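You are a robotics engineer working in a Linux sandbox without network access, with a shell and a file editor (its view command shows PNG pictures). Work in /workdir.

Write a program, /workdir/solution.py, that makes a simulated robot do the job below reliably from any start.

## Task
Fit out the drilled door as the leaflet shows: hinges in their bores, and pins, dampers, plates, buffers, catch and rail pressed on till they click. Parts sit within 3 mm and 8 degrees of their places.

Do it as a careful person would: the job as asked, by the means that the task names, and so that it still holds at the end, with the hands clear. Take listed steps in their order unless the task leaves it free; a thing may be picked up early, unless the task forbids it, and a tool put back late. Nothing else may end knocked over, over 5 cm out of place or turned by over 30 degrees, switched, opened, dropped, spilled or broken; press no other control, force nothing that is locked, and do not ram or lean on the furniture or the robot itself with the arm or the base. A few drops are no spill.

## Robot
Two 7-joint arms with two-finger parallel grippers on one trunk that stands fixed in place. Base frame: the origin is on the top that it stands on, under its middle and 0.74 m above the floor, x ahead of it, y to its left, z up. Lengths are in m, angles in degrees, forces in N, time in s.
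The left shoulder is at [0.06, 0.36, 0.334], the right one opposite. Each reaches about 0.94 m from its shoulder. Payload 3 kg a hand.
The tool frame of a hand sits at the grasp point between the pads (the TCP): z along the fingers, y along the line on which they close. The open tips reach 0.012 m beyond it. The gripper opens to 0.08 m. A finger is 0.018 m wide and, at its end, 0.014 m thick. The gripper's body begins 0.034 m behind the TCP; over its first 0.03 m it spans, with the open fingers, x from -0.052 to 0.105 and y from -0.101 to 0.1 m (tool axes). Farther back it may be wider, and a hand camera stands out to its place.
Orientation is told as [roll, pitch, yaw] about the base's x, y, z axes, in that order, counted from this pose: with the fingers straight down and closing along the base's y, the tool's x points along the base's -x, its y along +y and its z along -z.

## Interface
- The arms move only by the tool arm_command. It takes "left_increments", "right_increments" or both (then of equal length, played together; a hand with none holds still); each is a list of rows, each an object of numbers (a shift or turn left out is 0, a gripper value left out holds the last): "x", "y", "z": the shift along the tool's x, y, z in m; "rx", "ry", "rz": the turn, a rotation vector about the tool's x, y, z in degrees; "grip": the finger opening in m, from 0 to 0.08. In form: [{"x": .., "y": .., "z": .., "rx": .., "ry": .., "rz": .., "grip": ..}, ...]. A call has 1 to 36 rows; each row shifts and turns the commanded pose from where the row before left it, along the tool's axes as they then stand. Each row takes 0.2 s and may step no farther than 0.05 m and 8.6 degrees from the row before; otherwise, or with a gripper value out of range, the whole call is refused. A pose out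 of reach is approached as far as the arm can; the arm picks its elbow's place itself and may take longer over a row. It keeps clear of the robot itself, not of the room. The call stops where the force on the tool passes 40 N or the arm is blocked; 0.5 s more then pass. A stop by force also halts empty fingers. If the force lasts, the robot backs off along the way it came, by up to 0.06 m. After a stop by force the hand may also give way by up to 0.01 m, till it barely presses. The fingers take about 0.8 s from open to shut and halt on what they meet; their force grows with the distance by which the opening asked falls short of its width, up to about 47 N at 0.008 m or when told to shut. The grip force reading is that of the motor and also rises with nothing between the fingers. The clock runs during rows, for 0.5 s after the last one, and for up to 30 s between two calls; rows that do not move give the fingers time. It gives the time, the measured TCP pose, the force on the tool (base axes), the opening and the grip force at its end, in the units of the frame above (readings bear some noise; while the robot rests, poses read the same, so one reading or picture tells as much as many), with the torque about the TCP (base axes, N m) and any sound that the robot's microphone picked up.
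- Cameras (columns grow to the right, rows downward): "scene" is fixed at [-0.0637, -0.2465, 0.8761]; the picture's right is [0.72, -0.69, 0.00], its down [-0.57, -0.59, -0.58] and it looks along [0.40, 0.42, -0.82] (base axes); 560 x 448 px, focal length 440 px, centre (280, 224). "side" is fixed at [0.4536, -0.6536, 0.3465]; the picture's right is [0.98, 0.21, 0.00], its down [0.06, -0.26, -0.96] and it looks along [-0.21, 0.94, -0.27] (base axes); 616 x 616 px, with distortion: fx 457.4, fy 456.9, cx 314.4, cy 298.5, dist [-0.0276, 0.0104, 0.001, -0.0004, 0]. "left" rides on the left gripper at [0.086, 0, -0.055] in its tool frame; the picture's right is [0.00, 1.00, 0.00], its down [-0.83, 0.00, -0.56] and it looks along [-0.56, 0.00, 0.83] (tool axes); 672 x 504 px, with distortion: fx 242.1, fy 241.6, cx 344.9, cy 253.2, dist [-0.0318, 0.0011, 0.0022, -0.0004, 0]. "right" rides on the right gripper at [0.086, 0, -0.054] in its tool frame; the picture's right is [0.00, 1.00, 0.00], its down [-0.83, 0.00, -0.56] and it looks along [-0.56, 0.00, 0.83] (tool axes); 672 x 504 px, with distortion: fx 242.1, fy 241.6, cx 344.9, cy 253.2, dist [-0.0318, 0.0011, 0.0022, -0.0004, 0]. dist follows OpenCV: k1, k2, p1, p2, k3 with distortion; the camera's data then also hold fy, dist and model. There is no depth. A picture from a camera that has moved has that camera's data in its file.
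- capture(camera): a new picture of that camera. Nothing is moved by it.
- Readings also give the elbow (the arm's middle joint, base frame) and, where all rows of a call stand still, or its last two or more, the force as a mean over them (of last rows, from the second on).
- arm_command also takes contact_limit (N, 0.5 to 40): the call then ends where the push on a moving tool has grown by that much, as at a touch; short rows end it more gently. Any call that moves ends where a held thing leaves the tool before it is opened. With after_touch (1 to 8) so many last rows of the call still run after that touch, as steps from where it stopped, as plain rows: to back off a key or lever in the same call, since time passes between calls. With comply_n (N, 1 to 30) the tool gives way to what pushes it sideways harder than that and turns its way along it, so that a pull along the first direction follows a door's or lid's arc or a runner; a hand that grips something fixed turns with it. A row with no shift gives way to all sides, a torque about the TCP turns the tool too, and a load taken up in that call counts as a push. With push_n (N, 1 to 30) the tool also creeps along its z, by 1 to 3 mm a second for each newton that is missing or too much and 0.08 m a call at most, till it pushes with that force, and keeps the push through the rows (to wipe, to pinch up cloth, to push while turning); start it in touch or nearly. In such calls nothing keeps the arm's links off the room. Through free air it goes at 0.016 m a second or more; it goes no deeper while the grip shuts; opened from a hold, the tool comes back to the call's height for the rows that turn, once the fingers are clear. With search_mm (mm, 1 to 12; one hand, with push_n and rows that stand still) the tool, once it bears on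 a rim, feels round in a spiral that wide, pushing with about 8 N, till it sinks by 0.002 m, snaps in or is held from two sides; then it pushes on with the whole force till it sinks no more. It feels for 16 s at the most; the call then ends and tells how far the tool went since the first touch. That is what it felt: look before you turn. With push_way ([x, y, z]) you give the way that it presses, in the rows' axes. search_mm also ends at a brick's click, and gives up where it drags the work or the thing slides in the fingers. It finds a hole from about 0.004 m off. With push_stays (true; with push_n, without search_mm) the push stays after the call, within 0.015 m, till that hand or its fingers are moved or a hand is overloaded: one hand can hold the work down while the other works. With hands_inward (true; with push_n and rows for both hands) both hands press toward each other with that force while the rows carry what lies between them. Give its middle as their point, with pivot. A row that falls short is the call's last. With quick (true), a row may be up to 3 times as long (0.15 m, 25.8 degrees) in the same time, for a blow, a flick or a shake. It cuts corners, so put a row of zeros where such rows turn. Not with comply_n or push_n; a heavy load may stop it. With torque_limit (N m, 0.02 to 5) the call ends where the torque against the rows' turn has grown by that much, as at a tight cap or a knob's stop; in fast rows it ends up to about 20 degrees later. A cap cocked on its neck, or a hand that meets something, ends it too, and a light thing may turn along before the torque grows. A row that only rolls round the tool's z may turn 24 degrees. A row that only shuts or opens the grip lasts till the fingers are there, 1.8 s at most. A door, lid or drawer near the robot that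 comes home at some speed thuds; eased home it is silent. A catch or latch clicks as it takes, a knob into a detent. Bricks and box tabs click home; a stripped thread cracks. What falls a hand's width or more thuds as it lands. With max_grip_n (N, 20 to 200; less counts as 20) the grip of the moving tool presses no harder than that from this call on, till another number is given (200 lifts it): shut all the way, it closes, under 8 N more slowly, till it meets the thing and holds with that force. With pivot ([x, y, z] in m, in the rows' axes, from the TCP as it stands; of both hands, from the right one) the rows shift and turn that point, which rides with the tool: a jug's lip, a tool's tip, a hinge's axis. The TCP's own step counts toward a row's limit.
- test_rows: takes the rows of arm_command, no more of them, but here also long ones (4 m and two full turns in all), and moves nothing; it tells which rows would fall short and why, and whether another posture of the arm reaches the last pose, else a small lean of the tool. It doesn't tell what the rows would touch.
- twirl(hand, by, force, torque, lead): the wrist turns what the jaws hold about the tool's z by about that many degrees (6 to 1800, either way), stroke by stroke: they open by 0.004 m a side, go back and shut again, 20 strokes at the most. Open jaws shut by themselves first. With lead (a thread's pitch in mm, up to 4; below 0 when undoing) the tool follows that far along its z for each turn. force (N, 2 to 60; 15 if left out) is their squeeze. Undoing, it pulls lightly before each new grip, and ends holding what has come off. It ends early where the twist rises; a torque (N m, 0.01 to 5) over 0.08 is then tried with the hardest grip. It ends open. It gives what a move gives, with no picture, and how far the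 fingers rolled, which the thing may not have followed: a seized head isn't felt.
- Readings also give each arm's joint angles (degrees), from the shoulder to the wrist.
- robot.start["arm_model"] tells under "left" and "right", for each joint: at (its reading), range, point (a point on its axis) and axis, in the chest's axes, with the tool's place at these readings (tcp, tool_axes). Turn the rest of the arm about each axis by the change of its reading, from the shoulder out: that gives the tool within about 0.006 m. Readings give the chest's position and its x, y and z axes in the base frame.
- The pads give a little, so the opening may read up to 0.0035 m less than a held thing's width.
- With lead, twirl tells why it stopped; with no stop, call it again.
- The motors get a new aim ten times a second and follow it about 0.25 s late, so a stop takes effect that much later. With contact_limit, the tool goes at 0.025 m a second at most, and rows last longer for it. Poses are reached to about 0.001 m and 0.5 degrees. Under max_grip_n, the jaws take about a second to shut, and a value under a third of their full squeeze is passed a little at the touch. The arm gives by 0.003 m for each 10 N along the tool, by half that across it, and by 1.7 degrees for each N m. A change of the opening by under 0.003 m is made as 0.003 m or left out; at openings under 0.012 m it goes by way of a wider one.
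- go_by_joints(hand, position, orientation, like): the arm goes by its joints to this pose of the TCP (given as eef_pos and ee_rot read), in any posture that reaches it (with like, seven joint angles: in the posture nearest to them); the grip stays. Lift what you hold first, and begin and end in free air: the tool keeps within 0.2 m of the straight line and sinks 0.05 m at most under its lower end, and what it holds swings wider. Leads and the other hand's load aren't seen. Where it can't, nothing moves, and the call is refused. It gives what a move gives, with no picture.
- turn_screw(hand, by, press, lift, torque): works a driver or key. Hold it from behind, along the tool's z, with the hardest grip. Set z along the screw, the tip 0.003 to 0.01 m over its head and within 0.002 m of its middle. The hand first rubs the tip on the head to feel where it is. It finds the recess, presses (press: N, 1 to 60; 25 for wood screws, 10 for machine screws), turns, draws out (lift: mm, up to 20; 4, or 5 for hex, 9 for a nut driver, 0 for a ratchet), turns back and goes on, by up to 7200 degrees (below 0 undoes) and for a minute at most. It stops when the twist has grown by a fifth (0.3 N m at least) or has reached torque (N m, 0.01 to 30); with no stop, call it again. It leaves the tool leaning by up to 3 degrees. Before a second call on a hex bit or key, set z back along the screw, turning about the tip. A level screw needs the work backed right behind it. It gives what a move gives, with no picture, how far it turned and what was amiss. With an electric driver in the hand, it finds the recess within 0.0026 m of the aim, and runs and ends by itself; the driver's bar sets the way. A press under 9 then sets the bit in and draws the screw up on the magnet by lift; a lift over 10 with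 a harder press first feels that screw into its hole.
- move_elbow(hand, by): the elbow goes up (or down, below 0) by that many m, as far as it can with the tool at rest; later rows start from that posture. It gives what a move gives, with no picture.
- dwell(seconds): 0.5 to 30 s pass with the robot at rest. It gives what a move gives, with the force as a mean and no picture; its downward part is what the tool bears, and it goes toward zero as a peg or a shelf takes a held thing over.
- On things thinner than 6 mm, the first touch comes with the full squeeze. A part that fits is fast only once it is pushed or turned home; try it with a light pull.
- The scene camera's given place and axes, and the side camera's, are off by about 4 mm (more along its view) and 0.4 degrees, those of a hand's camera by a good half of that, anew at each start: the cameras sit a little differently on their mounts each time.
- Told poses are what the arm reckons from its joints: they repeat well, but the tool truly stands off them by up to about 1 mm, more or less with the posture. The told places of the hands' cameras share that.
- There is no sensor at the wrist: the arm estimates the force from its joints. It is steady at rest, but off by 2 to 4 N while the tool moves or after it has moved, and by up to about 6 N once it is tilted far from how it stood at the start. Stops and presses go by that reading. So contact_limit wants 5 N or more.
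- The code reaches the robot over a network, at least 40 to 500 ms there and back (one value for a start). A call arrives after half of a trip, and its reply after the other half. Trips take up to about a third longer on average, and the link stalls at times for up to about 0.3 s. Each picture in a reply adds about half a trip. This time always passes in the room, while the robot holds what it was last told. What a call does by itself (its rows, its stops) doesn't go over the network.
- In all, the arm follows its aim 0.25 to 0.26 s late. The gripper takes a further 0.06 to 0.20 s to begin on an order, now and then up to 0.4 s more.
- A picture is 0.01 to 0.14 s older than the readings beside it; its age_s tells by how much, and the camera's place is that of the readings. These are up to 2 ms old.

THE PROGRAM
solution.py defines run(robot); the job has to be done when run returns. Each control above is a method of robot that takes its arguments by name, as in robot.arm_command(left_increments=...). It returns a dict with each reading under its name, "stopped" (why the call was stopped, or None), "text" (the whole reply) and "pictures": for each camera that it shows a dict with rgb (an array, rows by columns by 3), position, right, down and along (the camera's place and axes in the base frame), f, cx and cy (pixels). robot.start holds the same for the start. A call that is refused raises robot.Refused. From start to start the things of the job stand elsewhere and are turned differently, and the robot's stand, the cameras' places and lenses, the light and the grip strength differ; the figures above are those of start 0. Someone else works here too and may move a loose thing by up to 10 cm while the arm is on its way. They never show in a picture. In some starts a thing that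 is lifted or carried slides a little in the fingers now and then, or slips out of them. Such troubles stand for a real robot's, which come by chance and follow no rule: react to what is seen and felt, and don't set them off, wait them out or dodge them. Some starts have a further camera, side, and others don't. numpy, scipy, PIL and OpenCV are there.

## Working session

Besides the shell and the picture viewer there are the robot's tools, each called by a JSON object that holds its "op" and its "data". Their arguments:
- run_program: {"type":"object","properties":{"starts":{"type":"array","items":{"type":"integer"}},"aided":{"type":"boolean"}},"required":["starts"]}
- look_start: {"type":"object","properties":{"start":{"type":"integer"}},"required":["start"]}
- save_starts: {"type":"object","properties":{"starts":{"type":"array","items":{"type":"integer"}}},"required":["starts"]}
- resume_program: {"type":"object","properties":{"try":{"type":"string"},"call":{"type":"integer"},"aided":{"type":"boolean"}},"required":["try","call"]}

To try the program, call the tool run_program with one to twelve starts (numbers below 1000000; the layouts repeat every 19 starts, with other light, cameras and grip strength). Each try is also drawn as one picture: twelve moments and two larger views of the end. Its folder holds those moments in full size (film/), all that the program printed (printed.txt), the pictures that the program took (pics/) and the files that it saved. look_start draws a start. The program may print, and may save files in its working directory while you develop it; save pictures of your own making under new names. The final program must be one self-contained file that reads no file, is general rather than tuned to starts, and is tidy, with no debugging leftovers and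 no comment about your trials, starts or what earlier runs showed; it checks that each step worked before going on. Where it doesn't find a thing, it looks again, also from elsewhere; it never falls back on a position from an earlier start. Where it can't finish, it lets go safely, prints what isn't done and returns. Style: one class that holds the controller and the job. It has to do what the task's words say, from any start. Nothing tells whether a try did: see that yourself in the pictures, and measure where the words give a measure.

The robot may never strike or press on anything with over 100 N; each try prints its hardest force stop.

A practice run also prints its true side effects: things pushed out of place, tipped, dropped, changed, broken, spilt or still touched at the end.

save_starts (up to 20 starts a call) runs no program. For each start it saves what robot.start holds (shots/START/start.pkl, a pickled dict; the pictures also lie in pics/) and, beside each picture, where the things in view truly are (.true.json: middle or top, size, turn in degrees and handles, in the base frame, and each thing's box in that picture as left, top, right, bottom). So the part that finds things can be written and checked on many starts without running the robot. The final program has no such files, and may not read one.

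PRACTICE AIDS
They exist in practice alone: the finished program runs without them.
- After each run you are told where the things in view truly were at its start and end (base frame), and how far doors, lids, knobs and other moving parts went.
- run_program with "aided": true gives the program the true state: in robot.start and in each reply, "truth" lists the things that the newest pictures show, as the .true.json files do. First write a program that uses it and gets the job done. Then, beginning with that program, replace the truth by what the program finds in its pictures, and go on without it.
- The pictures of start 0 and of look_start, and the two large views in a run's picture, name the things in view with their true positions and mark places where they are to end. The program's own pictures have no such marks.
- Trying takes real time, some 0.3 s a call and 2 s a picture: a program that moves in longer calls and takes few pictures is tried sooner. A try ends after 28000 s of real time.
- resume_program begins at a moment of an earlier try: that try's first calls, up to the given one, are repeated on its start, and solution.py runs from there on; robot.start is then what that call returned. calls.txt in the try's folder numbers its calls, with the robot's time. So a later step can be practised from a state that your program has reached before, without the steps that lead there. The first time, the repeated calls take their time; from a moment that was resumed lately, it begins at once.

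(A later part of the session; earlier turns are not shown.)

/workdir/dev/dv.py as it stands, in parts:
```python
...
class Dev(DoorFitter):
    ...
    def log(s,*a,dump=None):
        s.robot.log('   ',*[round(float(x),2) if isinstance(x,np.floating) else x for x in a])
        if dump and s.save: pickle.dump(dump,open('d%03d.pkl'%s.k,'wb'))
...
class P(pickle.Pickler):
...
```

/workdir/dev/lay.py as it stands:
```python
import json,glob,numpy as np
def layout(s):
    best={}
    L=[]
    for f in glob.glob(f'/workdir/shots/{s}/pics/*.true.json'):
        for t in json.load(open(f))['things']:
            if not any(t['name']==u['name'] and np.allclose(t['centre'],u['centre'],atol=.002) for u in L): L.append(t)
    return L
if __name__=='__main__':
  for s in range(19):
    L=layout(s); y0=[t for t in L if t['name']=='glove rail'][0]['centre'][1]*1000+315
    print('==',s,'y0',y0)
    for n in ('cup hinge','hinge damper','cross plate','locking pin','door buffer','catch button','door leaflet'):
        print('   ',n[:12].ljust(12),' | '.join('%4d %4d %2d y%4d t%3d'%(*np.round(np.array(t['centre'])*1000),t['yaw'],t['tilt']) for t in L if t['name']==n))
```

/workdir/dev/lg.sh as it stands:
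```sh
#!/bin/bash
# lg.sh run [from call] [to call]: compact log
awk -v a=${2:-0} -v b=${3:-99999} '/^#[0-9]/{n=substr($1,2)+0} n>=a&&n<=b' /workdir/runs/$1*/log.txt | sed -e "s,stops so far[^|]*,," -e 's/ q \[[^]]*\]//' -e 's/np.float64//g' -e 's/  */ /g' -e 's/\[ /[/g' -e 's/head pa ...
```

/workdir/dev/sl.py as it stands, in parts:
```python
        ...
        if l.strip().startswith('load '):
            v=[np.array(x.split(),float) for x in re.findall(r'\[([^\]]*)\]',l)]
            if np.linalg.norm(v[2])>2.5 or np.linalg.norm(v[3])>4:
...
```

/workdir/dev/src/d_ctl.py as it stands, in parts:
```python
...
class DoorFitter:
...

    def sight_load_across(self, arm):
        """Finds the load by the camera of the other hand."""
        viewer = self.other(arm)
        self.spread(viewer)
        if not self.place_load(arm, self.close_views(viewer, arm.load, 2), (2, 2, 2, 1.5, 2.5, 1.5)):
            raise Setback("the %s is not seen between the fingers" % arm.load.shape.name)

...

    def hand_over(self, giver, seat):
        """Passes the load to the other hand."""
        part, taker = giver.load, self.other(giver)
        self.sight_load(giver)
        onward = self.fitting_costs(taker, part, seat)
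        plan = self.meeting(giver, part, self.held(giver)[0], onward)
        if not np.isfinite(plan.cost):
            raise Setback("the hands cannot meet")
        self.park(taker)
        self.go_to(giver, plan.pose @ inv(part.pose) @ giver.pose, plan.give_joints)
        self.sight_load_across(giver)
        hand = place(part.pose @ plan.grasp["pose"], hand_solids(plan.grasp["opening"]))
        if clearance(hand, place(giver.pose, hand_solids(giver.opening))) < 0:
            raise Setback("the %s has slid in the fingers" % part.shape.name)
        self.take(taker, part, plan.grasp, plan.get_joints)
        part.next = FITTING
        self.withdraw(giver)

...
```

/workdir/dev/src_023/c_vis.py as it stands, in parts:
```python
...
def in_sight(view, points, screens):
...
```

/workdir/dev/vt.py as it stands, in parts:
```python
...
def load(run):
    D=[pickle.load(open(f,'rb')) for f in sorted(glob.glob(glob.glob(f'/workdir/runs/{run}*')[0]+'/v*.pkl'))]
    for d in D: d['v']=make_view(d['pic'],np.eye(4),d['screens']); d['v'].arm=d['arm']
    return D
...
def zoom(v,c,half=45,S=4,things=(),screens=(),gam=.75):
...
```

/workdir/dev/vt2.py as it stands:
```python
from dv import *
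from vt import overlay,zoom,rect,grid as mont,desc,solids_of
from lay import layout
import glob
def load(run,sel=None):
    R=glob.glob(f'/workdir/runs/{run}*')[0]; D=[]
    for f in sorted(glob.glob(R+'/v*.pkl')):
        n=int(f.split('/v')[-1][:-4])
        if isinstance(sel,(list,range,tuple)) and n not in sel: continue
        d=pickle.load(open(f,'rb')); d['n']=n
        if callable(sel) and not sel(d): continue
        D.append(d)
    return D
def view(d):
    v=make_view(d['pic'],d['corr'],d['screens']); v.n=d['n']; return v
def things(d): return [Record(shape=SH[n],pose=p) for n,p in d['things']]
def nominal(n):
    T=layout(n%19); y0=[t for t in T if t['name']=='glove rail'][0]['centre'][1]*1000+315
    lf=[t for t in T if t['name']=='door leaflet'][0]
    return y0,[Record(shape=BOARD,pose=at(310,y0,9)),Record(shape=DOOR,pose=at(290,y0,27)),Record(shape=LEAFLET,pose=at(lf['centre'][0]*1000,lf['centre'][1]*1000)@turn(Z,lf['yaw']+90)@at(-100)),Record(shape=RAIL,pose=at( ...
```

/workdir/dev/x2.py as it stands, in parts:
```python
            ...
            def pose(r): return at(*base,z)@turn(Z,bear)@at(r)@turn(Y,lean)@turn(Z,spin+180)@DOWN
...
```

View /workdir/runs/024_start40/film.png

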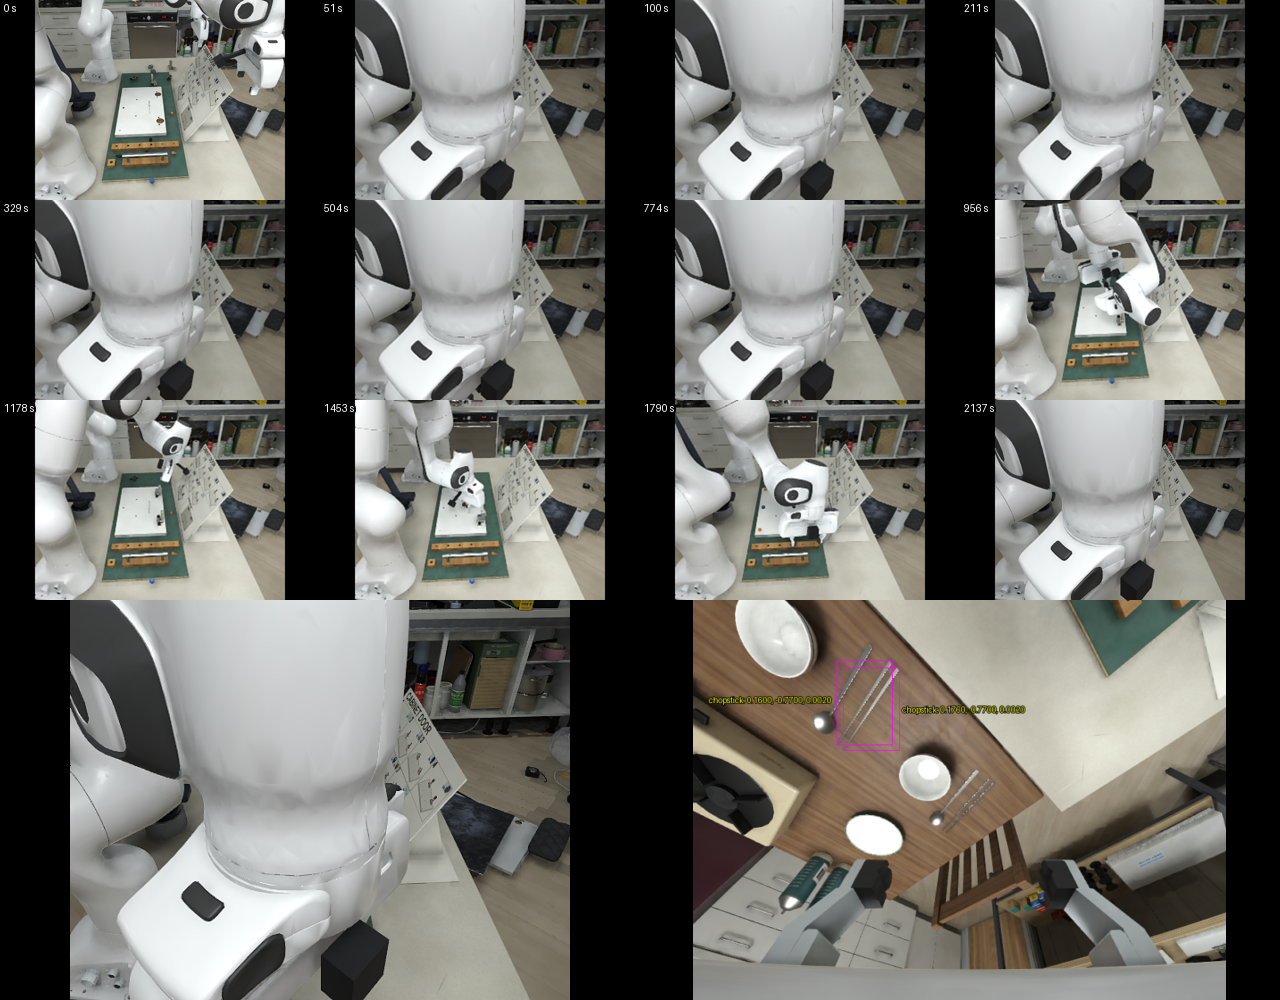

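```bash
cd /workdir/dev; for s in 34 41; do n=$(grep -n "plans rail" /workdir/runs/024_start$s/log.txt | head -1 | cut -d: -f1); echo == $s; tail -n +$n /workdir/runs/024_start$s/log.txt | grep -v " J err\|CHECKPOINT\|  view \|refit door" | grep -E "TRUTH|PRESSED|SETBACK|push_n|height|load|inspect|stopped|heard|plans" | sed -e "s,stops so far[^|]*,," -e 's/ q \[[^]]*\]//' -e 's/np.float64//g' -e 's/  */ /g' -e 's/\[ /[/g' -e "s/, 'push_way': \[[^]]*\]//" | cut -c1-170 | head -48; done
```

```text
== 34
 plans rail [('l', 'F', 2.4), ('l', 'M', 18.2), ('r', 'F', 3.7), ('r', 'M', 18.7)]
 load rail 2 [28.9 25. -61.9] [0. 0.4 -1.4] 0 [0.8 1.2 -0.9] [0.3 1. -0.7]
 TRUTH rail [265. 96. 117.] yaw -90.0 tilt 1 mine-true [1.9 0.5 -0.6] my tilt 1 yaw -91
 TRUTH rail [264. 95. 67.] yaw -90.0 tilt 0 mine-true [1.4 0.5 -0.6] my tilt 0 yaw -90
#982 t1759 w2504 L [-4.9 0.1 16.6] x9 {'contact_limit': 8} -> [262.7 94.4 75.5] [0.5 15. -89.1] F [-1.5 -0.6 -0.5] gap 10.8 | stopped in row 5 (left hand): TOUCH
 height 10.94 of 11
#983 t1761 w2510 L [0. 0. 0.] x8 {'push_n': 14} -> [263.3 94.3 75.3] [0.7 15. -89. ] F [-0.2 2.5 11.3] gap 10.8 
#984 t1767 w2526 L [0 0 0] x3 {'push_n': 12, 'search_mm': 4} -> [263. 90.7 69. ] [0.9 15.8 -87.5] F [-0.1 -0.7 -1.7] gap 10.8 the left tool went since the first touch: [-
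 TRUTH rail [262. 93. 47.] yaw -88.0 tilt 5 mine-true [2.3 2. -5.8] my tilt 0 yaw -90
#997 t1788 w2548 R [0.4 0.5 19.9] x10 {'contact_limit': 7} -> [266.7 96. 86.2] [0.3 -0.4 89.9] F [-0.5 0.8 0.1] gap 0.0 | stopped in row 6 (right hand): TOUCH
#998 t1790 w2553 R [0. 0. 0.] x8 {'push_n': 18} -> [267.1 96.2 85.9] [0.2 -0.3 89.9] F [0. -6.2 17.4] gap 0.0 
#999 t1793 w2559 R [1. -0.1 -0. ] x8 {'push_n': 18} -> [267.2 96.3 85.9] [0.2 -0.4 89.9] F [-0.1 -4.3 18.2] gap 0.0 
#1000 t1795 w2565 R [0.8 -0.1 -0. ] x8 {'push_n': 18} -> [267.7 96.5 85.7] [0.2 -0.6 89.9] F [-0.1 -2.8 20.1] gap 0.0 
#1001 t1797 w2570 R [0. 0. 0.] x8 {'push_n': 30} -> [268.1 96.7 85.7] [0.1 -0.8 89.9] F [-0.2 -6.6 30.2] gap 0.0 
#1002 t1799 w2574 R [0.1 -0. 8. ] x8 -> [268.9 96.9 86.1] [0.1 -1.1 89.9] F [-1.3 0.9 1.7] gap 0.0 | stopped in row 5 (right hand): the force on the tool passed its limit
 PRESSED rail 7.04 0 False
 inspect rail [(69, 'rail', (1.0)), (5, 'rail', (-1.0))] [265.6 96.3 49.2]
 SETBACK the rail does not click
#1017 t1819 w2598 R [0.5 0.1 20.3] x11 {'contact_limit': 7} -> [266.9 97.3 86.1] [0. 0. 89.9] F [-1. 1.8 -1.3] gap 0.0 | stopped in row 6 (right hand): TOUCH
#1018 t1821 w2604 R [0. 0. 0.] x8 {'push_n': 18} -> [266.9 97.4 85.6] [-0.2 -0.3 89.8] F [-2.3 -5.8 18. ] gap 0.0 
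#1019 t1824 w2610 R [1.1 0.2 -0. ] x8 {'push_n': 18} -> [266.9 97.5 85.5] [-0.3 -0.6 89.9] F [-2.3 -0.9 18.6] gap 0.0 
#1020 t1826 w2615 R [0. 0. 0.] x8 {'push_n': 30} -> [267. 97.6 85.4] [-0.4 -0.9 89.9] F [-4.8 -6.5 31.4] gap 0.0 
#1021 t1828 w2621 R [0.8 0.4 -0. ] x8 {'push_n': 30} -> [267. 97.7 85.4] [-0.5 -1. 89.9] F [-2.1 -3.1 29.7] gap 0.0 
#1022 t1830 w2624 R [0.1 0.1 8. ] x8 -> [267.4 97.6 86.3] [-0.6 -1.3 89.8] F [-0.1 1.6 -0.1] gap 0.0 | stopped in row 4 (right hand): the force on the tool passed its lim
 PRESSED rail 7.5 0 False
 inspect rail [(11, 'rail', (1.0)), (-42, 'rail', (-1.0))] [265.1 95.5 48.6]
 SETBACK the rail does not click
#1037 t1850 w2646 R [0.3 0.4 20.1] x11 {'contact_limit': 7} -> [266.6 96. 85.9] [-0.2 0.3 -90. ] F [-0.3 -1.2 -0.7] gap 0.0 | stopped in row 7 (right hand): TOUCH
#1038 t1852 w2651 R [0. 0. 0.] x8 {'push_n': 18} -> [266.5 96.2 85.7] [0.2 0.2 -90.4] F [-3.7 -8.2 18.5] gap 0.0 
#1039 t1855 w2656 R [-1.1 -0.5 -0. ] x8 {'push_n': 18} -> [266.5 96.2 85.7] [0.3 0.4 -90.4] F [-1. -4.8 17. ] gap 0.0 
#1040 t1857 w2661 R [0. 0. 0.] x8 {'push_n': 30} -> [266.5 96.4 85.6] [0.4 0.5 -90.5] F [-2.8 -8.9 28.5] gap 0.0 
#1041 t1858 w2664 R [-0.1 -0.1 8. ] x8 -> [267. 96.5 86. ] [0.6 0.7 -90.6] F [-0.7 -2. 1.7] gap 0.1 | stopped in row 4 (right hand): the force on the tool passed its limi
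 PRESSED rail 7.11 0 False
 inspect rail [(11, 'rail', (1.0)), (-4, 'rail', (-1.0))] [266.3 95.5 47.9]
 SETBACK the rail does not click
#1055 t1878 w2686 R [0.3 -0.2 20.3] x11 {'contact_limit': 7} -> [265.7 98.2 85.8] [0.1 -0.2 90.1] F [-0.4 -0.7 -0.7] gap 0.0 | stopped in row 6 (right hand): TOUCH
#1056 t1880 w2691 R [0. 0. 0.] x8 {'push_n': 18} -> [265.8 98.3 85.6] [0. -0.5 90.1] F [-3.5 -8.1 16.7] gap 0.0 
#1057 t1882 w2697 R [1.1 0.5 -0. ] x8 {'push_n': 18} -> [265.9 98.4 85.6] [0. -0.6 90.1] F [-3.5 -6.2 18. ] gap 0.0 
#1058 t1884 w2702 R [0.8 0.5 -0. ] x8 {'push_n': 18} -> [265.9 98.4 85.5] [-0.2 -0.8 90.1] F [-1.5 -4.3 19.2] gap 0.0 
#1059 t1887 w2708 R [0. 0. 0.] x8 {'push_n': 30} -> [265.9 98.4 85.4] [-0.3 -1.2 90.1] F [-3. -5.8 28.6] gap 0.0 
#1060 t1888 w2711 R [0.2 0. 8. ] x8 -> [265.9 98.4 85.8] [-0.4 -1.4 90.1] F [0.3 -0.6 1.8] gap 0.1 | stopped in row 5 (right hand): the force on the tool passed its limit
 PRESSED rail 7.15 0 False
 inspect rail [(-7, 'rail', (1.0)), (-41, 'rail', (-1.0))] [265.3 97. 48.5]
 SETBACK the rail does not click
#1083 t1928 w2749 R [0.6 -0.3 19.9] x10 {'contact_limit': 7} -> [266.5 98.4 80.7] [0. 0.2 89.9] F [-1.1 0.7 0.2] gap 0.0 | stopped in row 9 (right hand): TOUCH
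#1084 t1930 w2755 R [0. 0. 0.] x8 {'push_n': 18} -> [266.3 98.2 78.9] [-0.2 0. 89.8] F [-2.1 -4.5 17.7] gap 0.0 heard: snap | 
 PRESSED rail -0.05 1 False
== 41
 plans rail [('l', 'M', 23.3), ('r', 'F', 4.0), ('r', 'M', 19.1)]
 load rail 1 [70.6 66.6 -72.5] [0. 0. 0.] 0 [-2.1 -1.5 -2.3] [-1.6 1.1 0.5]
 TRUTH rail [277. -120. 118.] yaw 90.0 tilt 6 mine-true [0.7 0.6 -2.4] my tilt 2 yaw -270
 TRUTH rail [266. -106. 69.] yaw 90.0 tilt 5 mine-true [0.3 -0. -2.5] my tilt 0 yaw -270
#823 t1508 w2204 R [-8.3 -0.2 15.9] x9 {'contact_limit': 8} -> [267.9 -101.3 78.5] [-1.1 28.4 89. ] F [0.5 -0.5 1.2] gap 10.9 stopped in row 7 (right hand): TOUCH
 height 7.78 of 11
#824 t1511 w2210 R [0. 0. 0.] x8 {'push_n': 14} -> [268.1 -101.4 78.4] [-1. 28.4 89. ] F [1.2 -3.2 15.3] gap 10.9 
#825 t1528 w2261 R [0 0 0] x3 {'push_n': 12, 'search_mm': 4} -> [270. -104.6 72.5] [-1.1 27.7 91.2] F [0.8 0.5 4.4] gap 11.2 the right tool went since the first touch: [0
#826 t1530 w2267 R [0. 0. 0.] x8 {'push_n': 26} -> [270.1 -104.5 72.5] [-1.1 27.7 91.1] F [-1.3 -7. 28.1] gap 11.2 
#827 t1532 w2273 R [1. 0.3 0.5] x8 {'push_n': 26} -> [270.2 -104.4 72.5] [-1.1 27.7 91.1] F [-1.5 -2. 23.1] gap 11.2 
 TRUTH rail [267. -108. 47.] yaw 92.0 tilt 8 mine-true [-0.2 2.4 -5.4] my tilt 0 yaw -90
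#841 t1556 w2300 L [-0.3 0.3 20.3] x11 {'contact_limit': 7} -> [267.6 -105.3 86.2] [0.1 0. -90.3] F [0.1 -1.2 0.5] gap 0.0 stopped in row 6 (left hand): TOUCH
#842 t1558 w2306 L [0. 0. 0.] x8 {'push_n': 18} -> [267.9 -105.6 85.8] [-0.2 0.2 -90.2] F [-0.9 4. 17.6] gap 0.0 
#843 t1560 w2312 L [0.8 -0.2 0. ] x8 {'push_n': 18} -> [267.9 -105.7 85.8] [-0.2 0.2 -90.2] F [-0.8 3.8 17.7] gap 0.0 
#844 t1563 w2317 L [0.7 -0.1 0. ] x8 {'push_n': 18} -> [268. -105.7 85.8] [-0.1 0. -90.2] F [-0.5 -0.2 16.5] gap 0.0 
#845 t1565 w2323 L [0. 0. 0.] x8 {'push_n': 30} -> [268. -105.8 85.7] [0. 0.2 -90.2] F [-2.4 4.2 29.7] gap 0.0 
#846 t1568 w2328 L [0.7 -0.3 0. ] x8 {'push_n': 30} -> [268. -105.8 85.7] [0.1 0.1 -90.2] F [-0.9 2.8 31.3] gap 0.0 
#847 t1569 w2332 L [-0. -0. 8.] x9 -> [268.2 -106. 86. ] [0.2 0.2 -90.2] F [-1.7 4.8 11.2] gap 0.0 | stopped in row 5 (left hand): the force on the tool passed its limit 
 PRESSED rail 7.18 0 False
 inspect rail [(17, 'rail', (1.0)), (-49, 'rail', (-1.0))] [268.6 -107.9 48.9]
 SETBACK the rail does not click
#860 t1589 w2356 L [-0.3 0.1 20.3] x11 {'contact_limit': 7} -> [268.3 -105.3 86.2] [0.2 0.2 90.2] F [-1. 1. 0.3] gap 0.0 | stopped in row 7 (left hand): TOUCH
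#861 t1591 w2362 L [0. 0. 0.] x8 {'push_n': 18} -> [268.4 -105.6 85.8] [0. 0.1 90.2] F [-1.8 4.8 18. ] gap 0.0 
#862 t1594 w2368 L [0. 0. 0.] x8 {'push_n': 30} -> [268.5 -105.5 85.4] [-0.1 -0.1 90.2] F [-3.2 8.5 29.2] gap 0.0 
#863 t1595 w2372 L [0. 0. 8.] x9 -> [268.6 -105.7 85.8] [-0.2 -0.3 90.2] F [-0.9 -0.2 1.9] gap 0.0 | stopped in row 4 (left hand): the force on the tool passed its limit 
 PRESSED rail 7.0 0 False
 inspect rail [(3, 'rail', (1.0)), (-53, 'rail', (-1.0))] [267.9 -106.1 48.6]
 SETBACK the rail does not click
#877 t1615 w2395 L [-0. -0.2 20. ] x11 {'contact_limit': 7} -> [268. -106.4 86.1] [0.2 -0.1 -90. ] F [0.8 1.6 -1.2] gap 0.0 | stopped in row 7 (left hand): TOUCH
#878 t1617 w2401 L [0. 0. 0.] x8 {'push_n': 18} -> [268.3 -106.8 85.8] [0.3 0. -90. ] F [-3.2 6.9 17.9] gap 0.0 
#879 t1620 w2406 L [0.8 -0.6 -0. ] x8 {'push_n': 18} -> [268.3 -106.8 85.8] [0.5 -0.2 -90. ] F [0.1 4. 18.4] gap 0.0 
#880 t1622 w2412 L [0. 0. 0.] x8 {'push_n': 30} -> [268.3 -106.9 85.7] [0.6 -0.1 -90. ] F [-1.4 7.7 28.4] gap 0.0 
#881 t1624 w2415 L [0. -0.1 8. ] x8 -> [268. -107.1 85.8] [0.7 0.1 -90.1] F [-0.1 1.6 2.1] gap 0.0 | stopped in row 5 (left hand): the force on the tool passed its limit 
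 PRESSED rail 6.7 0 False
 inspect rail [(33, 'rail', (1.0)), (-39, 'rail', (-1.0))] [269.9 -107.7 48.3]
 SETBACK the rail does not click
#895 t1644 w2437 L [0.1 -0.1 19.6] x10 {'contact_limit': 7} -> [268.4 -105.1 86.2] [0.2 -0.1 90.1] F [-0.1 0.1 -2.1] gap 0.0 | stopped in row 5 (left hand): TOUCH
#896 t1646 w2442 L [0. 0. 0.] x8 {'push_n': 18} -> [268.5 -105.4 85.8] [0. -0.4 90.2] F [-3.2 6.4 16.7] gap 0.0 
#897 t1649 w2448 L [-0.9 0.5 0. ] x8 {'push_n': 18} -> [268.5 -105.4 85.8] [-0.1 -0.1 90.2] F [-1.3 1.2 17. ] gap 0.0 
#898 t1651 w2453 L [0. 0. 0.] x8 {'push_n': 30} -> [268.5 -105.5 85.7] [-0.2 -0.3 90.1] F [-3.3 5. 30.3] gap 0.0 
#899 t1653 w2456 L [0. 0. 8.] x8 -> [268.7 -105.5 86. ] [-0.3 -0.5 90.1] F [0.8 -1.4 1.9] gap 0.0 | stopped in row 4 (left hand): the force on the tool passed its limit a
 PRESSED rail 7.07 0 False
 inspect rail [(-6, 'rail', (1.0)), (-41, 'rail', (-1.0))] [268.4 -107.1 47.2]
 SETBACK the rail does not click
#919 t1689 w2493 L [0.4 -0. 20.6] x11 {'contact_limit': 7} -> [268.5 -105.8 86.2] [-0.1 -0.1 -89.9] F [0.1 -0.7 -2.7] gap 0.0 | stopped in row 6 (left hand): TOUCH
#920 t1692 w2498 L [0. 0. 0.] x8 {'push_n': 18} -> [268.8 -106.5 85.4] [0.1 0.1 -89.8] F [-1.1 4.4 16. ] gap 0.0 
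#921 t1694 w2504 L [0.8 -0.2 0. ] x8 {'push_n': 18} -> [268.8 -106.6 85.4] [0.2 0.1 -89.8] F [-1.1 5.3 18.4] gap 0.0 
#922 t1696 w2509 L [0.9 -0.2 0. ] x8 {'push_n': 18} -> [268.8 -106.6 85.4] [0.2 -0.1 -89.9] F [-0.8 1.3 17.2] gap 0.0 
```

```bash
cd /workdir/dev; for r in /workdir/runs/020_* /workdir/runs/024_*; do n=$(grep -n "plans rail" $r/log.txt | head -1 | cut -d: -f1); [ -n "$n" ] && echo $(basename $r) $(tail -n +$n $r/log.txt | grep -E "TRUTH|height|load rail" | head -4 | sed -n '1p;3p;4p' | sed -e 's/  */ /g;s/\[ /[/g;s/TRUTH rail \[[^]]*\]//;s/\(load rail . \[[^]]*\]\).*/\1/'); done
```

```text
020_start23 load rail 2 [24.8 12.4 -62.5] yaw -90.0 tilt 1 mine-true [0.7 1.4 0.5] my tilt 0 yaw -90 yaw -91.0 tilt 1 mine-true [0.7 0.9 1.1] my tilt 0 yaw -90
020_start24 load rail 2 [28.1 16.7 -40.7] yaw -91.0 tilt 6 mine-true [-1.8 2.4 -11.1] my tilt 0 yaw -90 height 3.64 of 11
020_start25 load rail 2 [50.8 46.7 -66.1] yaw -90.0 tilt 1 mine-true [-0.7 -0.7 0.8] my tilt 0 yaw -90 height 12.27 of 11
020_start26 load rail 2 [36.5 43.8 -54.2] yaw -89.0 tilt 2 mine-true [-1. -0.3 -0.6] my tilt 0 yaw -89 height 1.36 of 11
020_start27 load rail 2 [25.7 31.2 -66.5] yaw -90.0 tilt 3 mine-true [-0.8 1.5 -3.6] my tilt 0 yaw -90 height 9.59 of 11
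020_start28 load rail 2 [63.7 61.6 -9.9] yaw -90.0 tilt 1 mine-true [0.9 -0.4 -1.5] my tilt 0 yaw -90 height 8.66 of 11
020_start29 load rail 2 [33.1 28.9 -60.2] yaw -90.0 tilt 1 mine-true [-0.3 -2. -1.3] my tilt 0 yaw -90 height 0.98 of 11
020_start30 load rail 2 [30.1 35.8 -64.5] yaw -91.0 tilt 3 mine-true [-2.3 1.9 -0.9] my tilt 0 yaw -90 height 7.27 of 11
020_start31 load rail 2 [49.6 45.3 -71.1] yaw -91.0 tilt 1 mine-true [-0.6 0.6 -1.4] my tilt 0 yaw -90 height 0.73 of 11
020_start32 load rail 2 [71.3 66.5 -34.6] yaw -91.0 tilt 3 mine-true [1.5 0.2 -0.7] my tilt 0 yaw -90 height 9.69 of 11
020_start37 load rail 2 [31. 27.9 -75.8] yaw -90.0 tilt 2 mine-true [1.3 -1.8 1.8] my tilt 0 yaw -90 height 12.32 of 11
024_start33 yaw 0.0 tilt 0 mine-true [0.8 0.5 0.2] my tilt 0 yaw 0 yaw -90.0 tilt 2 mine-true [1.6 0.5 0.1] my tilt 0 yaw -89 yaw -90.0 tilt 2 mine-true [2.7 -0. 0.3] my tilt 0 yaw -90
024_start34 load rail 2 [28.9 25. -61.9] yaw -90.0 tilt 0 mine-true [1.4 0.5 -0.6] my tilt 0 yaw -90 height 10.94 of 11
024_start38 load rail 2 [63.2 53.9 -21.3] yaw -90.0 tilt 1 mine-true [-0.4 -2.4 -1.4] my tilt 0 yaw -89 height 9.6 of 11
024_start39 load rail 2 [57.2 53.2 -24.1] yaw -91.0 tilt 2 mine-true [-0.4 -1.5 1.2] my tilt 1 yaw -91 height 9.39 of 11
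024_start40 load rail 1 [81.2 76.5 -58.1] yaw 90.0 tilt 4 mine-true [-2.5 0.3 0.1] my tilt 0 yaw -270 height 10.74 of 11
024_start41 load rail 1 [70.6 66.6 -72.5] yaw 90.0 tilt 5 mine-true [0.3 -0. -2.5] my tilt 0 yaw -270 height 7.78 of 11
024_start42 load rail 2 [30.3 13. -64.8] yaw -92.0 tilt 1 mine-true [-1.2 -0.5 -0. ] my tilt 0 yaw -90 height 10.37 of 11
024_start60 load rail 1 [95.5 91. -66.2] yaw 92.0 tilt 4 mine-true [0.7 1.5 0.6] my tilt 0 yaw -269 height 11.5 of 11
024_start61 load rail 2 [34.8 30.8 -42. ] yaw -91.0 tilt 1 mine-true [0.4 0.5 -0.7] my tilt 0 yaw -91 height 10.24 of 11
024_start79 load rail 1 [79.8 75.8 -18.9] yaw 89.0 tilt 5 mine-true [-2.6 1.3 -1.8] my tilt 0 yaw 90 height 8.88 of 11
```

```bash
cd /workdir/dev; cat > x6.py <<'E'
from vt2 import *
ims=[]
for run in ['024_start34','024_start40','024_start41','020_start24','024_start42','024_start79']:
    D=load(run,lambda d:d['load'] is None and 'sight_load_across' in d['tag'] and 'hand_over' not in d['tag'] and any(n=='rail' and p[2,3]>40 for n,p in d['things']))
    for d in D[:2]:
        v=view(d); p=[p for n,p in d['things'] if n=='rail'][0]
        im=zoom(v,put(p,RAIL.middle),110,420/220,[])
        cv2.putText(im,'%s %d'%(run,d['n']),(3,14),0,.5,(0,255,255)); ims.append(im)
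mont(ims,4)
E
python3 x6.py; sed -n 1,40p vt.py
```

```text
from devkit import *
from d_ctl import *
import glob
def load(run):
    D=[pickle.load(open(f,'rb')) for f in sorted(glob.glob(glob.glob(f'/workdir/runs/{run}*')[0]+'/v*.pkl'))]
    for d in D: d['v']=make_view(d['pic'],np.eye(4),d['screens']); d['v'].arm=d['arm']
    return D
def overlay(v,things,screens=(),S=1):
    im=cv2.resize(v.rgb[...,::-1].astype('u1'),None,fx=S,fy=S,interpolation=cv2.INTER_CUBIC)
    for f,p in things:
        _,px,_,L=outline(f,p[None],v,screens)
        for u in (px[L>0]+.5)*S-.5: cv2.circle(im,(int(u[0]*8),int(u[1]*8)),6,(0,0,255),-1,cv2.LINE_AA,3)
    return im
def zoom(v,c,half=45,S=4,things=(),screens=(),gam=.75):
    o=v.pose[:3,3]; a=c-o; dist=norm(a); a=a/dist
    r=unit(np.cross(a,Z)); d=np.cross(a,r)
    g=np.arange(-half,half,1/S); A,B=np.meshgrid(g,g)
    im=cv2.remap(np.ascontiguousarray(v.rgb[...,::-1]),project(v,c+A[...,None]*r+B[...,None]*d).astype('f4'),None,cv2.INTER_CUBIC)
    im=np.clip(255*(np.maximum(im,0)/255.)**gam,0,255).astype('u1')
    for f,p in things:
        P,_,_,L=outline(f,p[None],v,screens); P=P[L>0]-o; P=P*dist/(P@a)[:,None]
        for x,y in zip((P@r+half)*S,(P@d+half)*S): cv2.circle(im,(int(x*8),int(y*8)),7,(0,0,255),-1,cv2.LINE_AA,3)
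    return im
def rect(v,T,x0,x1,y0,y1,S,grid=20):
    A,B=np.meshgrid(np.arange(x1,x0,-1/S),np.arange(y1,y0,-1/S),indexing='ij')
    im=cv2.remap(np.ascontiguousarray(v.rgb[...,::-1]),project(v,put(T,np.stack([A,B,0*A],-1))).astype('f4'),None,cv2.INTER_CUBIC).clip(0,255).astype('u1')
    if grid:
      for x in range(int(x0),int(x1),grid): cv2.line(im,(0,int((x1-x)*S)),(12,int((x1-x)*S)),(0,0,255)); cv2.putText(im,str(x),(14,int((x1-x)*S)+4),0,.35,(0,0,255))
      for y in range(int(y0),int(y1),grid): cv2.line(im,(int((y1-y)*S),0),(int((y1-y)*S),12),(0,0,255)); cv2.putText(im,str(y),(int((y1-y)*S)-14,24),0,.35,(0,0,255))
    return im
def grid(ims,n,name='a'):
    h=max(i.shape[0] for i in ims); w=max(i.shape[1] for i in ims)
    ims=[np.pad(i,((0,h-i.shape[0]),(0,w-i.shape[1]),(0,0))) for i in ims]
    while len(ims)%n: ims.append(ims[0]*0)
    cv2.imwrite(f'/workdir/pics/{name}.png',np.vstack([np.hstack(ims[i:i+n]) for i in range(0,len(ims),n)]))
def show(T): return np.r_[T[:3,3],turn_vector(T)].round(2).tolist()
def calib(D,y0,tags=('first','cal'),verbose=False):
    for h in ('left','right'):
        V=[d['v'] for d in D if d['arm']==h and d['tag'] in tags]
        T,m,vis=fit(DOOR,at(290,y0,27),V,(),(20,20,1,.2,.2,5),(6,5,4,3,2,1.5,1,1,.8,.8),calibrate=True)
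```

View /workdir/pics/a.png

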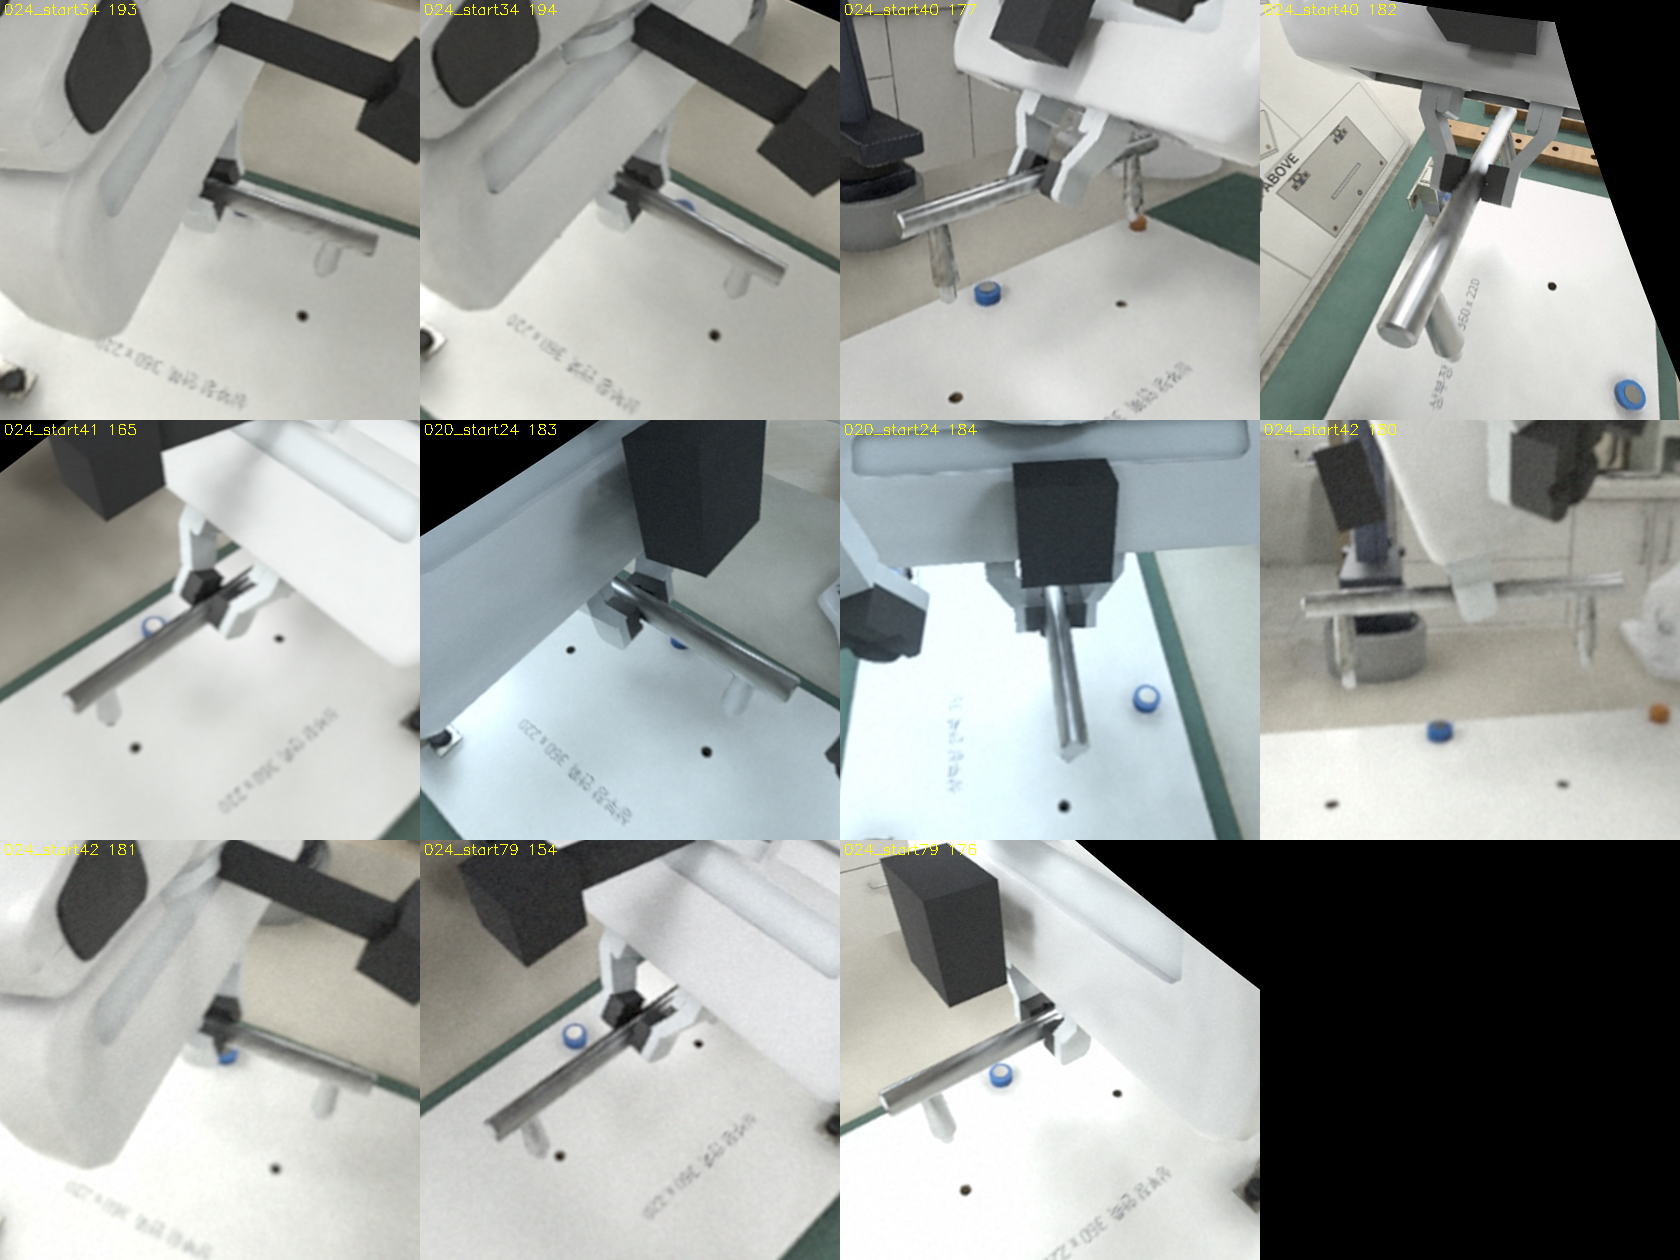

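```bash
cd /workdir/dev; cat > x7.py <<'E'
from vt2 import *
for R in sorted(glob.glob('/workdir/runs/02[04]_*')):
    run=R.split('/')[-1]; fs=sorted(glob.glob(R+'/v*.pkl'))
    L=open(R+'/log.txt').read().split('\n'); k=[i for i,l in enumerate(L) if 'plans rail' in l]
    if not k: continue
    L=L[k[0]:]; vs=[int(l.split()[1]) for l in L if l.startswith('    view')][:2]
    sh=[l for l in L if 'x1 [0.0]' in l][0]; import re
    m=re.findall(r'\[([^\]]*)\]',sh); p=np.array(m[2].split(),float); r=np.array(m[3].split(),float); F=m[4]
    D=load(run,vs); t0=[t for t in D[0]['truth'] if t['name']=='glove rail']; t1=[t for t in D[1]['truth'] if t['name']=='glove rail']
    if not t1 or not t0: continue
    mine=[p for n,p in D[1]['things'] if n=='rail'][0]
    e=(np.array(t1[0]['centre'])*1000-put(mine,RAIL.middle))@mine[:3,:3]
    print(run,sh.split()[3],'hand-true',p-np.array(t0[0]['centre'])*1000,'rot',r,'F',F,'| true tilt',t1[0]['tilt'],'yaw',t1[0]['yaw'],'true-mine(rail axes)',e, D[1]['tag'][-22:])
E
python3 x7.py | sed 's/  */ /g;s/\[ /[/g'
```

```text
020_start23 L hand-true [1. 0.8 23.9] rot [0. 15.1 -0.6] F -0.6 0.5 -1.1 | true tilt 1 yaw -90.0 true-mine(rail axes) [-0. 0.2 -1.4] oad_across/close_views
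020_start24 R hand-true [0.2 1.1 20. ] rot [0. -15.3 179.7] F -2.1 0.6 -1.7 | true tilt 3 yaw -90.0 true-mine(rail axes) [-1. -2.6 4.8] oad_across/close_views
020_start25 L hand-true [2.3 0.4 21.6] rot [0. 14.9 0. ] F 0.2 0.6 -0.5 | true tilt 1 yaw -90.0 true-mine(rail axes) [-0.2 1.3 0.3] oad_across/close_views
020_start26 L hand-true [1.6 -0.4 21.1] rot [0. 14.6 -0.1] F 0.7 -0.5 0.9 | true tilt 3 yaw -89.0 true-mine(rail axes) [0.3 -4. 2.6] oad_across/close_views
020_start27 L hand-true [1.8 -0.2 21. ] rot [0.2 15. -0.2] F -0.8 1.6 1.3 | true tilt 1 yaw -90.0 true-mine(rail axes) [-0. -0.2 2.3] oad_across/close_views
020_start28 R hand-true [1.3 0.4 21.7] rot [0. -15. -179.3] F 1.9 -0.5 0.3 | true tilt 3 yaw -90.0 true-mine(rail axes) [-0.1 -1. 0.6] oad_across/close_views
020_start29 L hand-true [3. -0.3 22.4] rot [-0.3 15.4 0.4] F 2.6 -0.8 -2.1 | true tilt 2 yaw -90.0 true-mine(rail axes) [0.1 0.3 -0. ] oad_across/close_views
020_start30 R hand-true [0.9 0.4 21.5] rot [0. -15.1 -180. ] F -0.4 -0.6 -0.9 | true tilt 4 yaw -91.0 true-mine(rail axes) [0.9 -0.1 4.8] oad_across/close_views
020_start31 L hand-true [1. 0.7 22.9] rot [-0.2 15.3 0.4] F -0.5 -0.5 0.4 | true tilt 1 yaw -90.0 true-mine(rail axes) [-0. 0. 0.5] oad_across/close_views
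020_start32 R hand-true [0. 0.3 22.6] rot [-0.2 -14.8 -180. ] F 0.9 0.4 -0.6 | true tilt 1 yaw -90.0 true-mine(rail axes) [-0.6 0.3 0.3] oad_across/close_views
020_start37 L hand-true [2.1 -1.5 22.7] rot [-0.4 15.1 0.2] F 0.5 0.2 0.9 | true tilt 2 yaw -90.0 true-mine(rail axes) [0.9 1.9 -0.6] oad_across/close_viewsTraceback (most recent call last):
  File "/workdir/dev/x7.py", line 11, in <module>
    mine=[p for n,p in D[1]['things'] if n=='rail'][0]
         ~~~~~~~~~~~~~~~~~~~~~~~~~~~~~~~~~~~~~~~~~~^^^
IndexError: list index out of range
```

```bash
cd /workdir/dev; sed -i "s/    if not t1 or not t0: continue/    if not t1 or not t0 or not any(n=='rail' for n,p in D[1]['things']): continue/; s/02\[04\]/024/" x7.py; python3 x7.py | sed 's/  */ /g;s/\[ /[/g'; W=200 ./lg.sh 024_start79 760 800 | grep -v CHECK | head -50
```

```text
024_start34 L hand-true [0.5 0.8 22.8] rot [0. 15. -0.5] F 1.3 0.1 0.2 | true tilt 1 yaw -90.0 true-mine(rail axes) [-0.6 -0.8 -0.3] oad_across/close_views
024_start38 R hand-true [0.4 -0.5 22.6] rot [0. -14.3 -179.4] F 0.3 -3. 0.9 | true tilt 2 yaw -90.0 true-mine(rail axes) [-0.2 -0.3 -0.2] oad_across/close_views
024_start39 R hand-true [0.6 0.1 22.6] rot [0.2 -15. -179.9] F -1. -1.5 1.1 | true tilt 0 yaw -90.0 true-mine(rail axes) [0.1 -0.6 -0.1] oad_across/close_views
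024_start40 R hand-true [2.5 1.3 21.6] rot [-0.2 -29.7 -179.5] F -1.4 -1.3 2.7 | true tilt 6 yaw 90.0 true-mine(rail axes) [-1.9 1.6 -0.2] oad_across/close_views
024_start41 R hand-true [5.2 -1.3 26. ] rot [-0.3 30. -0.3] F 1.4 -0.8 -0.1 | true tilt 6 yaw 90.0 true-mine(rail axes) [2.3 1.3 0.8] oad_across/close_views
024_start42 L hand-true [-0.3 -1. 23.6] rot [0.2 15. 0.3] F 1.9 -2.4 0.5 | true tilt 2 yaw -90.0 true-mine(rail axes) [0.1 0.1 -0.8] oad_across/close_views
024_start60 R hand-true [5.7 1.3 26.7] rot [-0.1 30.1 0. ] F 2.1 -0.8 2.7 | true tilt 6 yaw 90.0 true-mine(rail axes) [-2.7 1.2 -0.3] oad_across/close_views
024_start61 L hand-true [1.9 2.1 22. ] rot [-0.4 15.2 0.3] F -0.4 3.6 2.4 | true tilt 3 yaw -91.0 true-mine(rail axes) [-1.1 -0.5 0.5] oad_across/close_views
024_start79 R hand-true [5. 0.8 26.1] rot [-0.2 30.2 -0.4] F 1.9 -0.7 0.4 | true tilt 6 yaw 90.0 true-mine(rail axes) [-1.6 1.7 0.1] oad_across/close_views
#760 t1396 R J err [0.3 -0.4 -0.3] dq 2 -> [280.2 -115.5 143.6] [0. 30.2 90. ] F [1.2 0.1 -1.2] gap 10.7 
#761 t1398 L [0 0 0] x1 [80.0] -> [334.9 635.1 381.5] [-0.3 0.1 45. ] F [-0.2 -0.6 -1.1] gap 80.0 
#762 t1401 L J err [-0.2 1.2 -0.4] dq 1 -> [607.9 280.5 359.4] [-0.6 16.3 28.1] F [-1.5 1.3 -1.1] gap 80.0 
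#763 t1404 L J err [0.6 1.2 0.1] dq 0 -> [423.2 -202. 260.8] [11.2 38. 16. ] F [-3.4 0.4 -0.7] gap 80.0 
 view 154 insert/hold_over/sight_load_across/close_views
 load rail 1 [79.8 75.8 -18.9] [0. 0. 0.] 0 [-0.2 -1.2 -2.4] [-1.2 -1. 0.3]
#765 t1408 L J err [0.5 -1.3 0.2] dq 2 -> [608.4 278.5 359.9] [-0.8 16.6 27.9] F [-1. 1. -0.5] gap 80.0 
#766 t1411 L J err [1. -0.4 -0. ] dq 0 -> [336.3 635.2 381.3] [-0.1 0. 44.9] F [-0.5 -1.4 -0.3] gap 80.0 
 TRUTH rail [282. -121. 117.] yaw 90.0 tilt 6 mine-true [-2.3 0.9 -1.6] my tilt 2 yaw -270
#767 t1413 R [-35.6 12. 35.2] x4 -> [268.5 -102. 96. ] [0.8 28.7 89.8] F [0.9 -0.9 -0.4] gap 10.7 
 view 155 fill_seats/insert/hold_over/sight_door
 refit door [0.4 0.3 -0.7] [0. 0. -0.1] 685.69 715.07
 TRUTH rail [270. -107. 69.] yaw 89.0 tilt 5 mine-true [-2.6 1.3 -1.8] my tilt 0 yaw 90
#769 t1414 R [-4.9 -0.1 8.5] x1 -> [268. -101.7 85.8] [1. 29.2 89.9] F [1.7 -0.1 -0.1] gap 10.7 
#770 t1416 R [0.3 -0.5 -0.3] x1 -> [268. -101.8 86.7] [1.3 28.5 90.6] F [1.4 0.5 -1.2] gap 10.7 
#771 t1418 R [-8.5 -1. 16.4] x10 {cl: 8} -> [268.8 -102. 79.1] [1.3 28.5 90.6] F [0. 0.4 1.2] gap 10.7 row 6 (right hand): TOUCH
 height 8.88 of 11
#772 t1420 R [0. 0. 0.] x8 {'push_n': 14, 'push_way': [-0.48, -0.02, 0.88]} -> [268.9 -101.9 79.1] [1.4 28.5 90.6] F [-0.4 -3. 11.5] gap 10.7 
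#773 t1437 R [0 0 0] x3 {'push_n': 12, 'search_mm': 4, 'push_way': [-0.48, -0.02, 0.88]} -> [269.3 -98.5 75.4] [1.3 28.5 88.9] F [-1.9 -1. 7.7] gap 10.8 the right tool went since the first touch: [0.0
 searched 5.18 [0.5 3.7]
 pushed 5.18 [0.5 3.7] 0
#774 t1440 R [0 0 0] x1 [18.3] -> [269.2 -98.5 75.4] [1.3 28.6 88.7] F [0.4 -0.3 -0.4] gap 18.9 
#775 t1441 R [0. -0. -35.] x3 -> [270.8 -82. 104.3] [1.2 28.5 88.7] F [2. 0.2 -0.9] gap 18.9 
 view 156 fill_seats/insert/sight_door
 refit door [-0.1 0.1 -0. ] [0. 0. 0.] 482.22 512.78
 TRUTH rail [268. -103. 33.] yaw 88.0 tilt 90 mine-true [-0.7 -2.5 8.4] my tilt 0 yaw -90
 SEATED rail False
#777 t1444 R J err [0.2 -0.4 0.3] dq 0 -> [418. -222.3 190.9] [-1. 18.6 42.7] F [0.2 1.2 -2. ] gap 18.9 
#778 t1446 R J err [0.1 -0.7 -0.1] dq 0 -> [449.3 -443. 285.5] [-1.1 9.1 -1.4] F [0.8 -0.4 -0.6] gap 18.9 
#779 t1448 R J err [0.3 -0.5 0.8] dq 0 -> [335.6 -635.7 382.1] [0.3 0. -44.9] F [1.4 -0.7 -1.2] gap 18.9 
#780 t1450 L [0 0 0] x1 [0.0] -> [336.3 635.1 381.2] [-0.1 0. 44.9] F [-1.3 -0.5 -0.1] gap 0.0 
#781 t1452 L J err [0.7 -1.4 -0.1] dq 1 -> [530.4 305.5 241.1] [9.5 4.6 -20.5] F [-0.9 0.6 -0.1] gap 0.0 
#782 t1455 L J err [0.7 0.7 -0.4] dq 1 -> [267.9 -104.7 103.5] [0. -0.1 -90. ] F [-0.8 0.1 -0.3] gap 0.0 
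 view 157 fill_seats/press/sight_door
 refit door [0.1 1.6 -0. ] [-0. -0. 0.1] 447.99 501.98
#784 t1457 L [0.8 -0.6 10.6] x1 -> [267.2 -104.3 93.7] [0. -0.1 -90. ] F [-0.1 -0.5 -0.1] gap 0.0 
#785 t1458 L [0.4 0.1 0.8] x1 -> [267.3 -104.2 92.6] [0. -0.1 -90. ] F [0.2 -0.1 0.2] gap 0.0 
#786 t1461 L [0.4 0. 19.7] x10 {cl: 7} -> [266.7 -104.5 72.8] [0. -0.1 -89.9] F [-1.2 -0.5 0.4] gap 0.0 
#787 t1463 L [-0.1 0. -30. ] x3 -> [266.5 -104.1 101.9] [0. -0.1 -89.9] F [-0.9 -0.9 -1.3] gap 0.0 
 PRESSED rail -6.11 0 True
 SETBACK the rail does not click
#788 t1464 L [-0. 0. -13.1] x1 -> [266.8 -103.7 116.1] [0. -0.1 -89.9] F [-0.8 -0.4 -2. ] gap 0.0 
#789 t1466 L [0 0 0] x1 [80.0] -> [266.8 -103.8 115.8] [0.2 -0.2 -90. ] F [-0.4 -1.1 -1.9] gap 79.8 
#790 t1468 L J err [0.1 -0.2 -0.4] dq 4 -> [224.5 -118.8 203.2] [6.5 -2.7 -121.5] F [-0.4 -0.2 -0.6] gap 79.8 
 view 158 fill_seats/look_round/survey
#792 t1471 L J err [-0.1 0.4 -0.3] dq 1 -> [318.3 -188.9 209.4] [-17.6 -12.8 -176.2] F [-1.6 -1.4 0.5] gap 79.8 
 view 159 fill_seats/look_round/survey
#794 t1474 L J err [-0.5 0.1 -0. ] dq 2 -> [268.7 -156.1 172.9] [2.1 8.8 -104.2] F [-1.5 -1.9 -1.6] gap 79.8 
#795 t1477 L J err [-0.1 -0. -0.2] dq 2 -> [201.8 -90.1 159. ] [-0.9 -12.3 -32.9] F [-0.2 -1.3 -1.2] gap 79.8 
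 view 160 fill_seats/look_round/survey
```

```bash
cd /workdir/dev; cat > x6.py <<'E'
from vt2 import *
ims=[]
for run,sel in [('024_start40',lambda d:190<=d['n']<=196),('024_start79',lambda d:158<=d['n']<=167)]:
    for d in load(run,sel):
        v=view(d); P=[p for n,p in d['things'] if n=='rail']
        if not P or abs(P[0][2,2])>.5: continue
        for y in (64,-64):
            c=put(P[0],[0,y,22])
            if norm(c-v.pose[:3,3])<175 and in_sight(v,c[None],())[0]:
                im=zoom(v,c,36,380/72,[]); im2=zoom(v,c,36,380/72,[(RAIL,P[0])])
                cv2.putText(im,'%s %d'%(run,d['n']),(3,14),0,.5,(0,255,255)); ims+=[im,im2]
mont(ims[:12],4)
E
python3 x6.py
```

```text
(no output)
```

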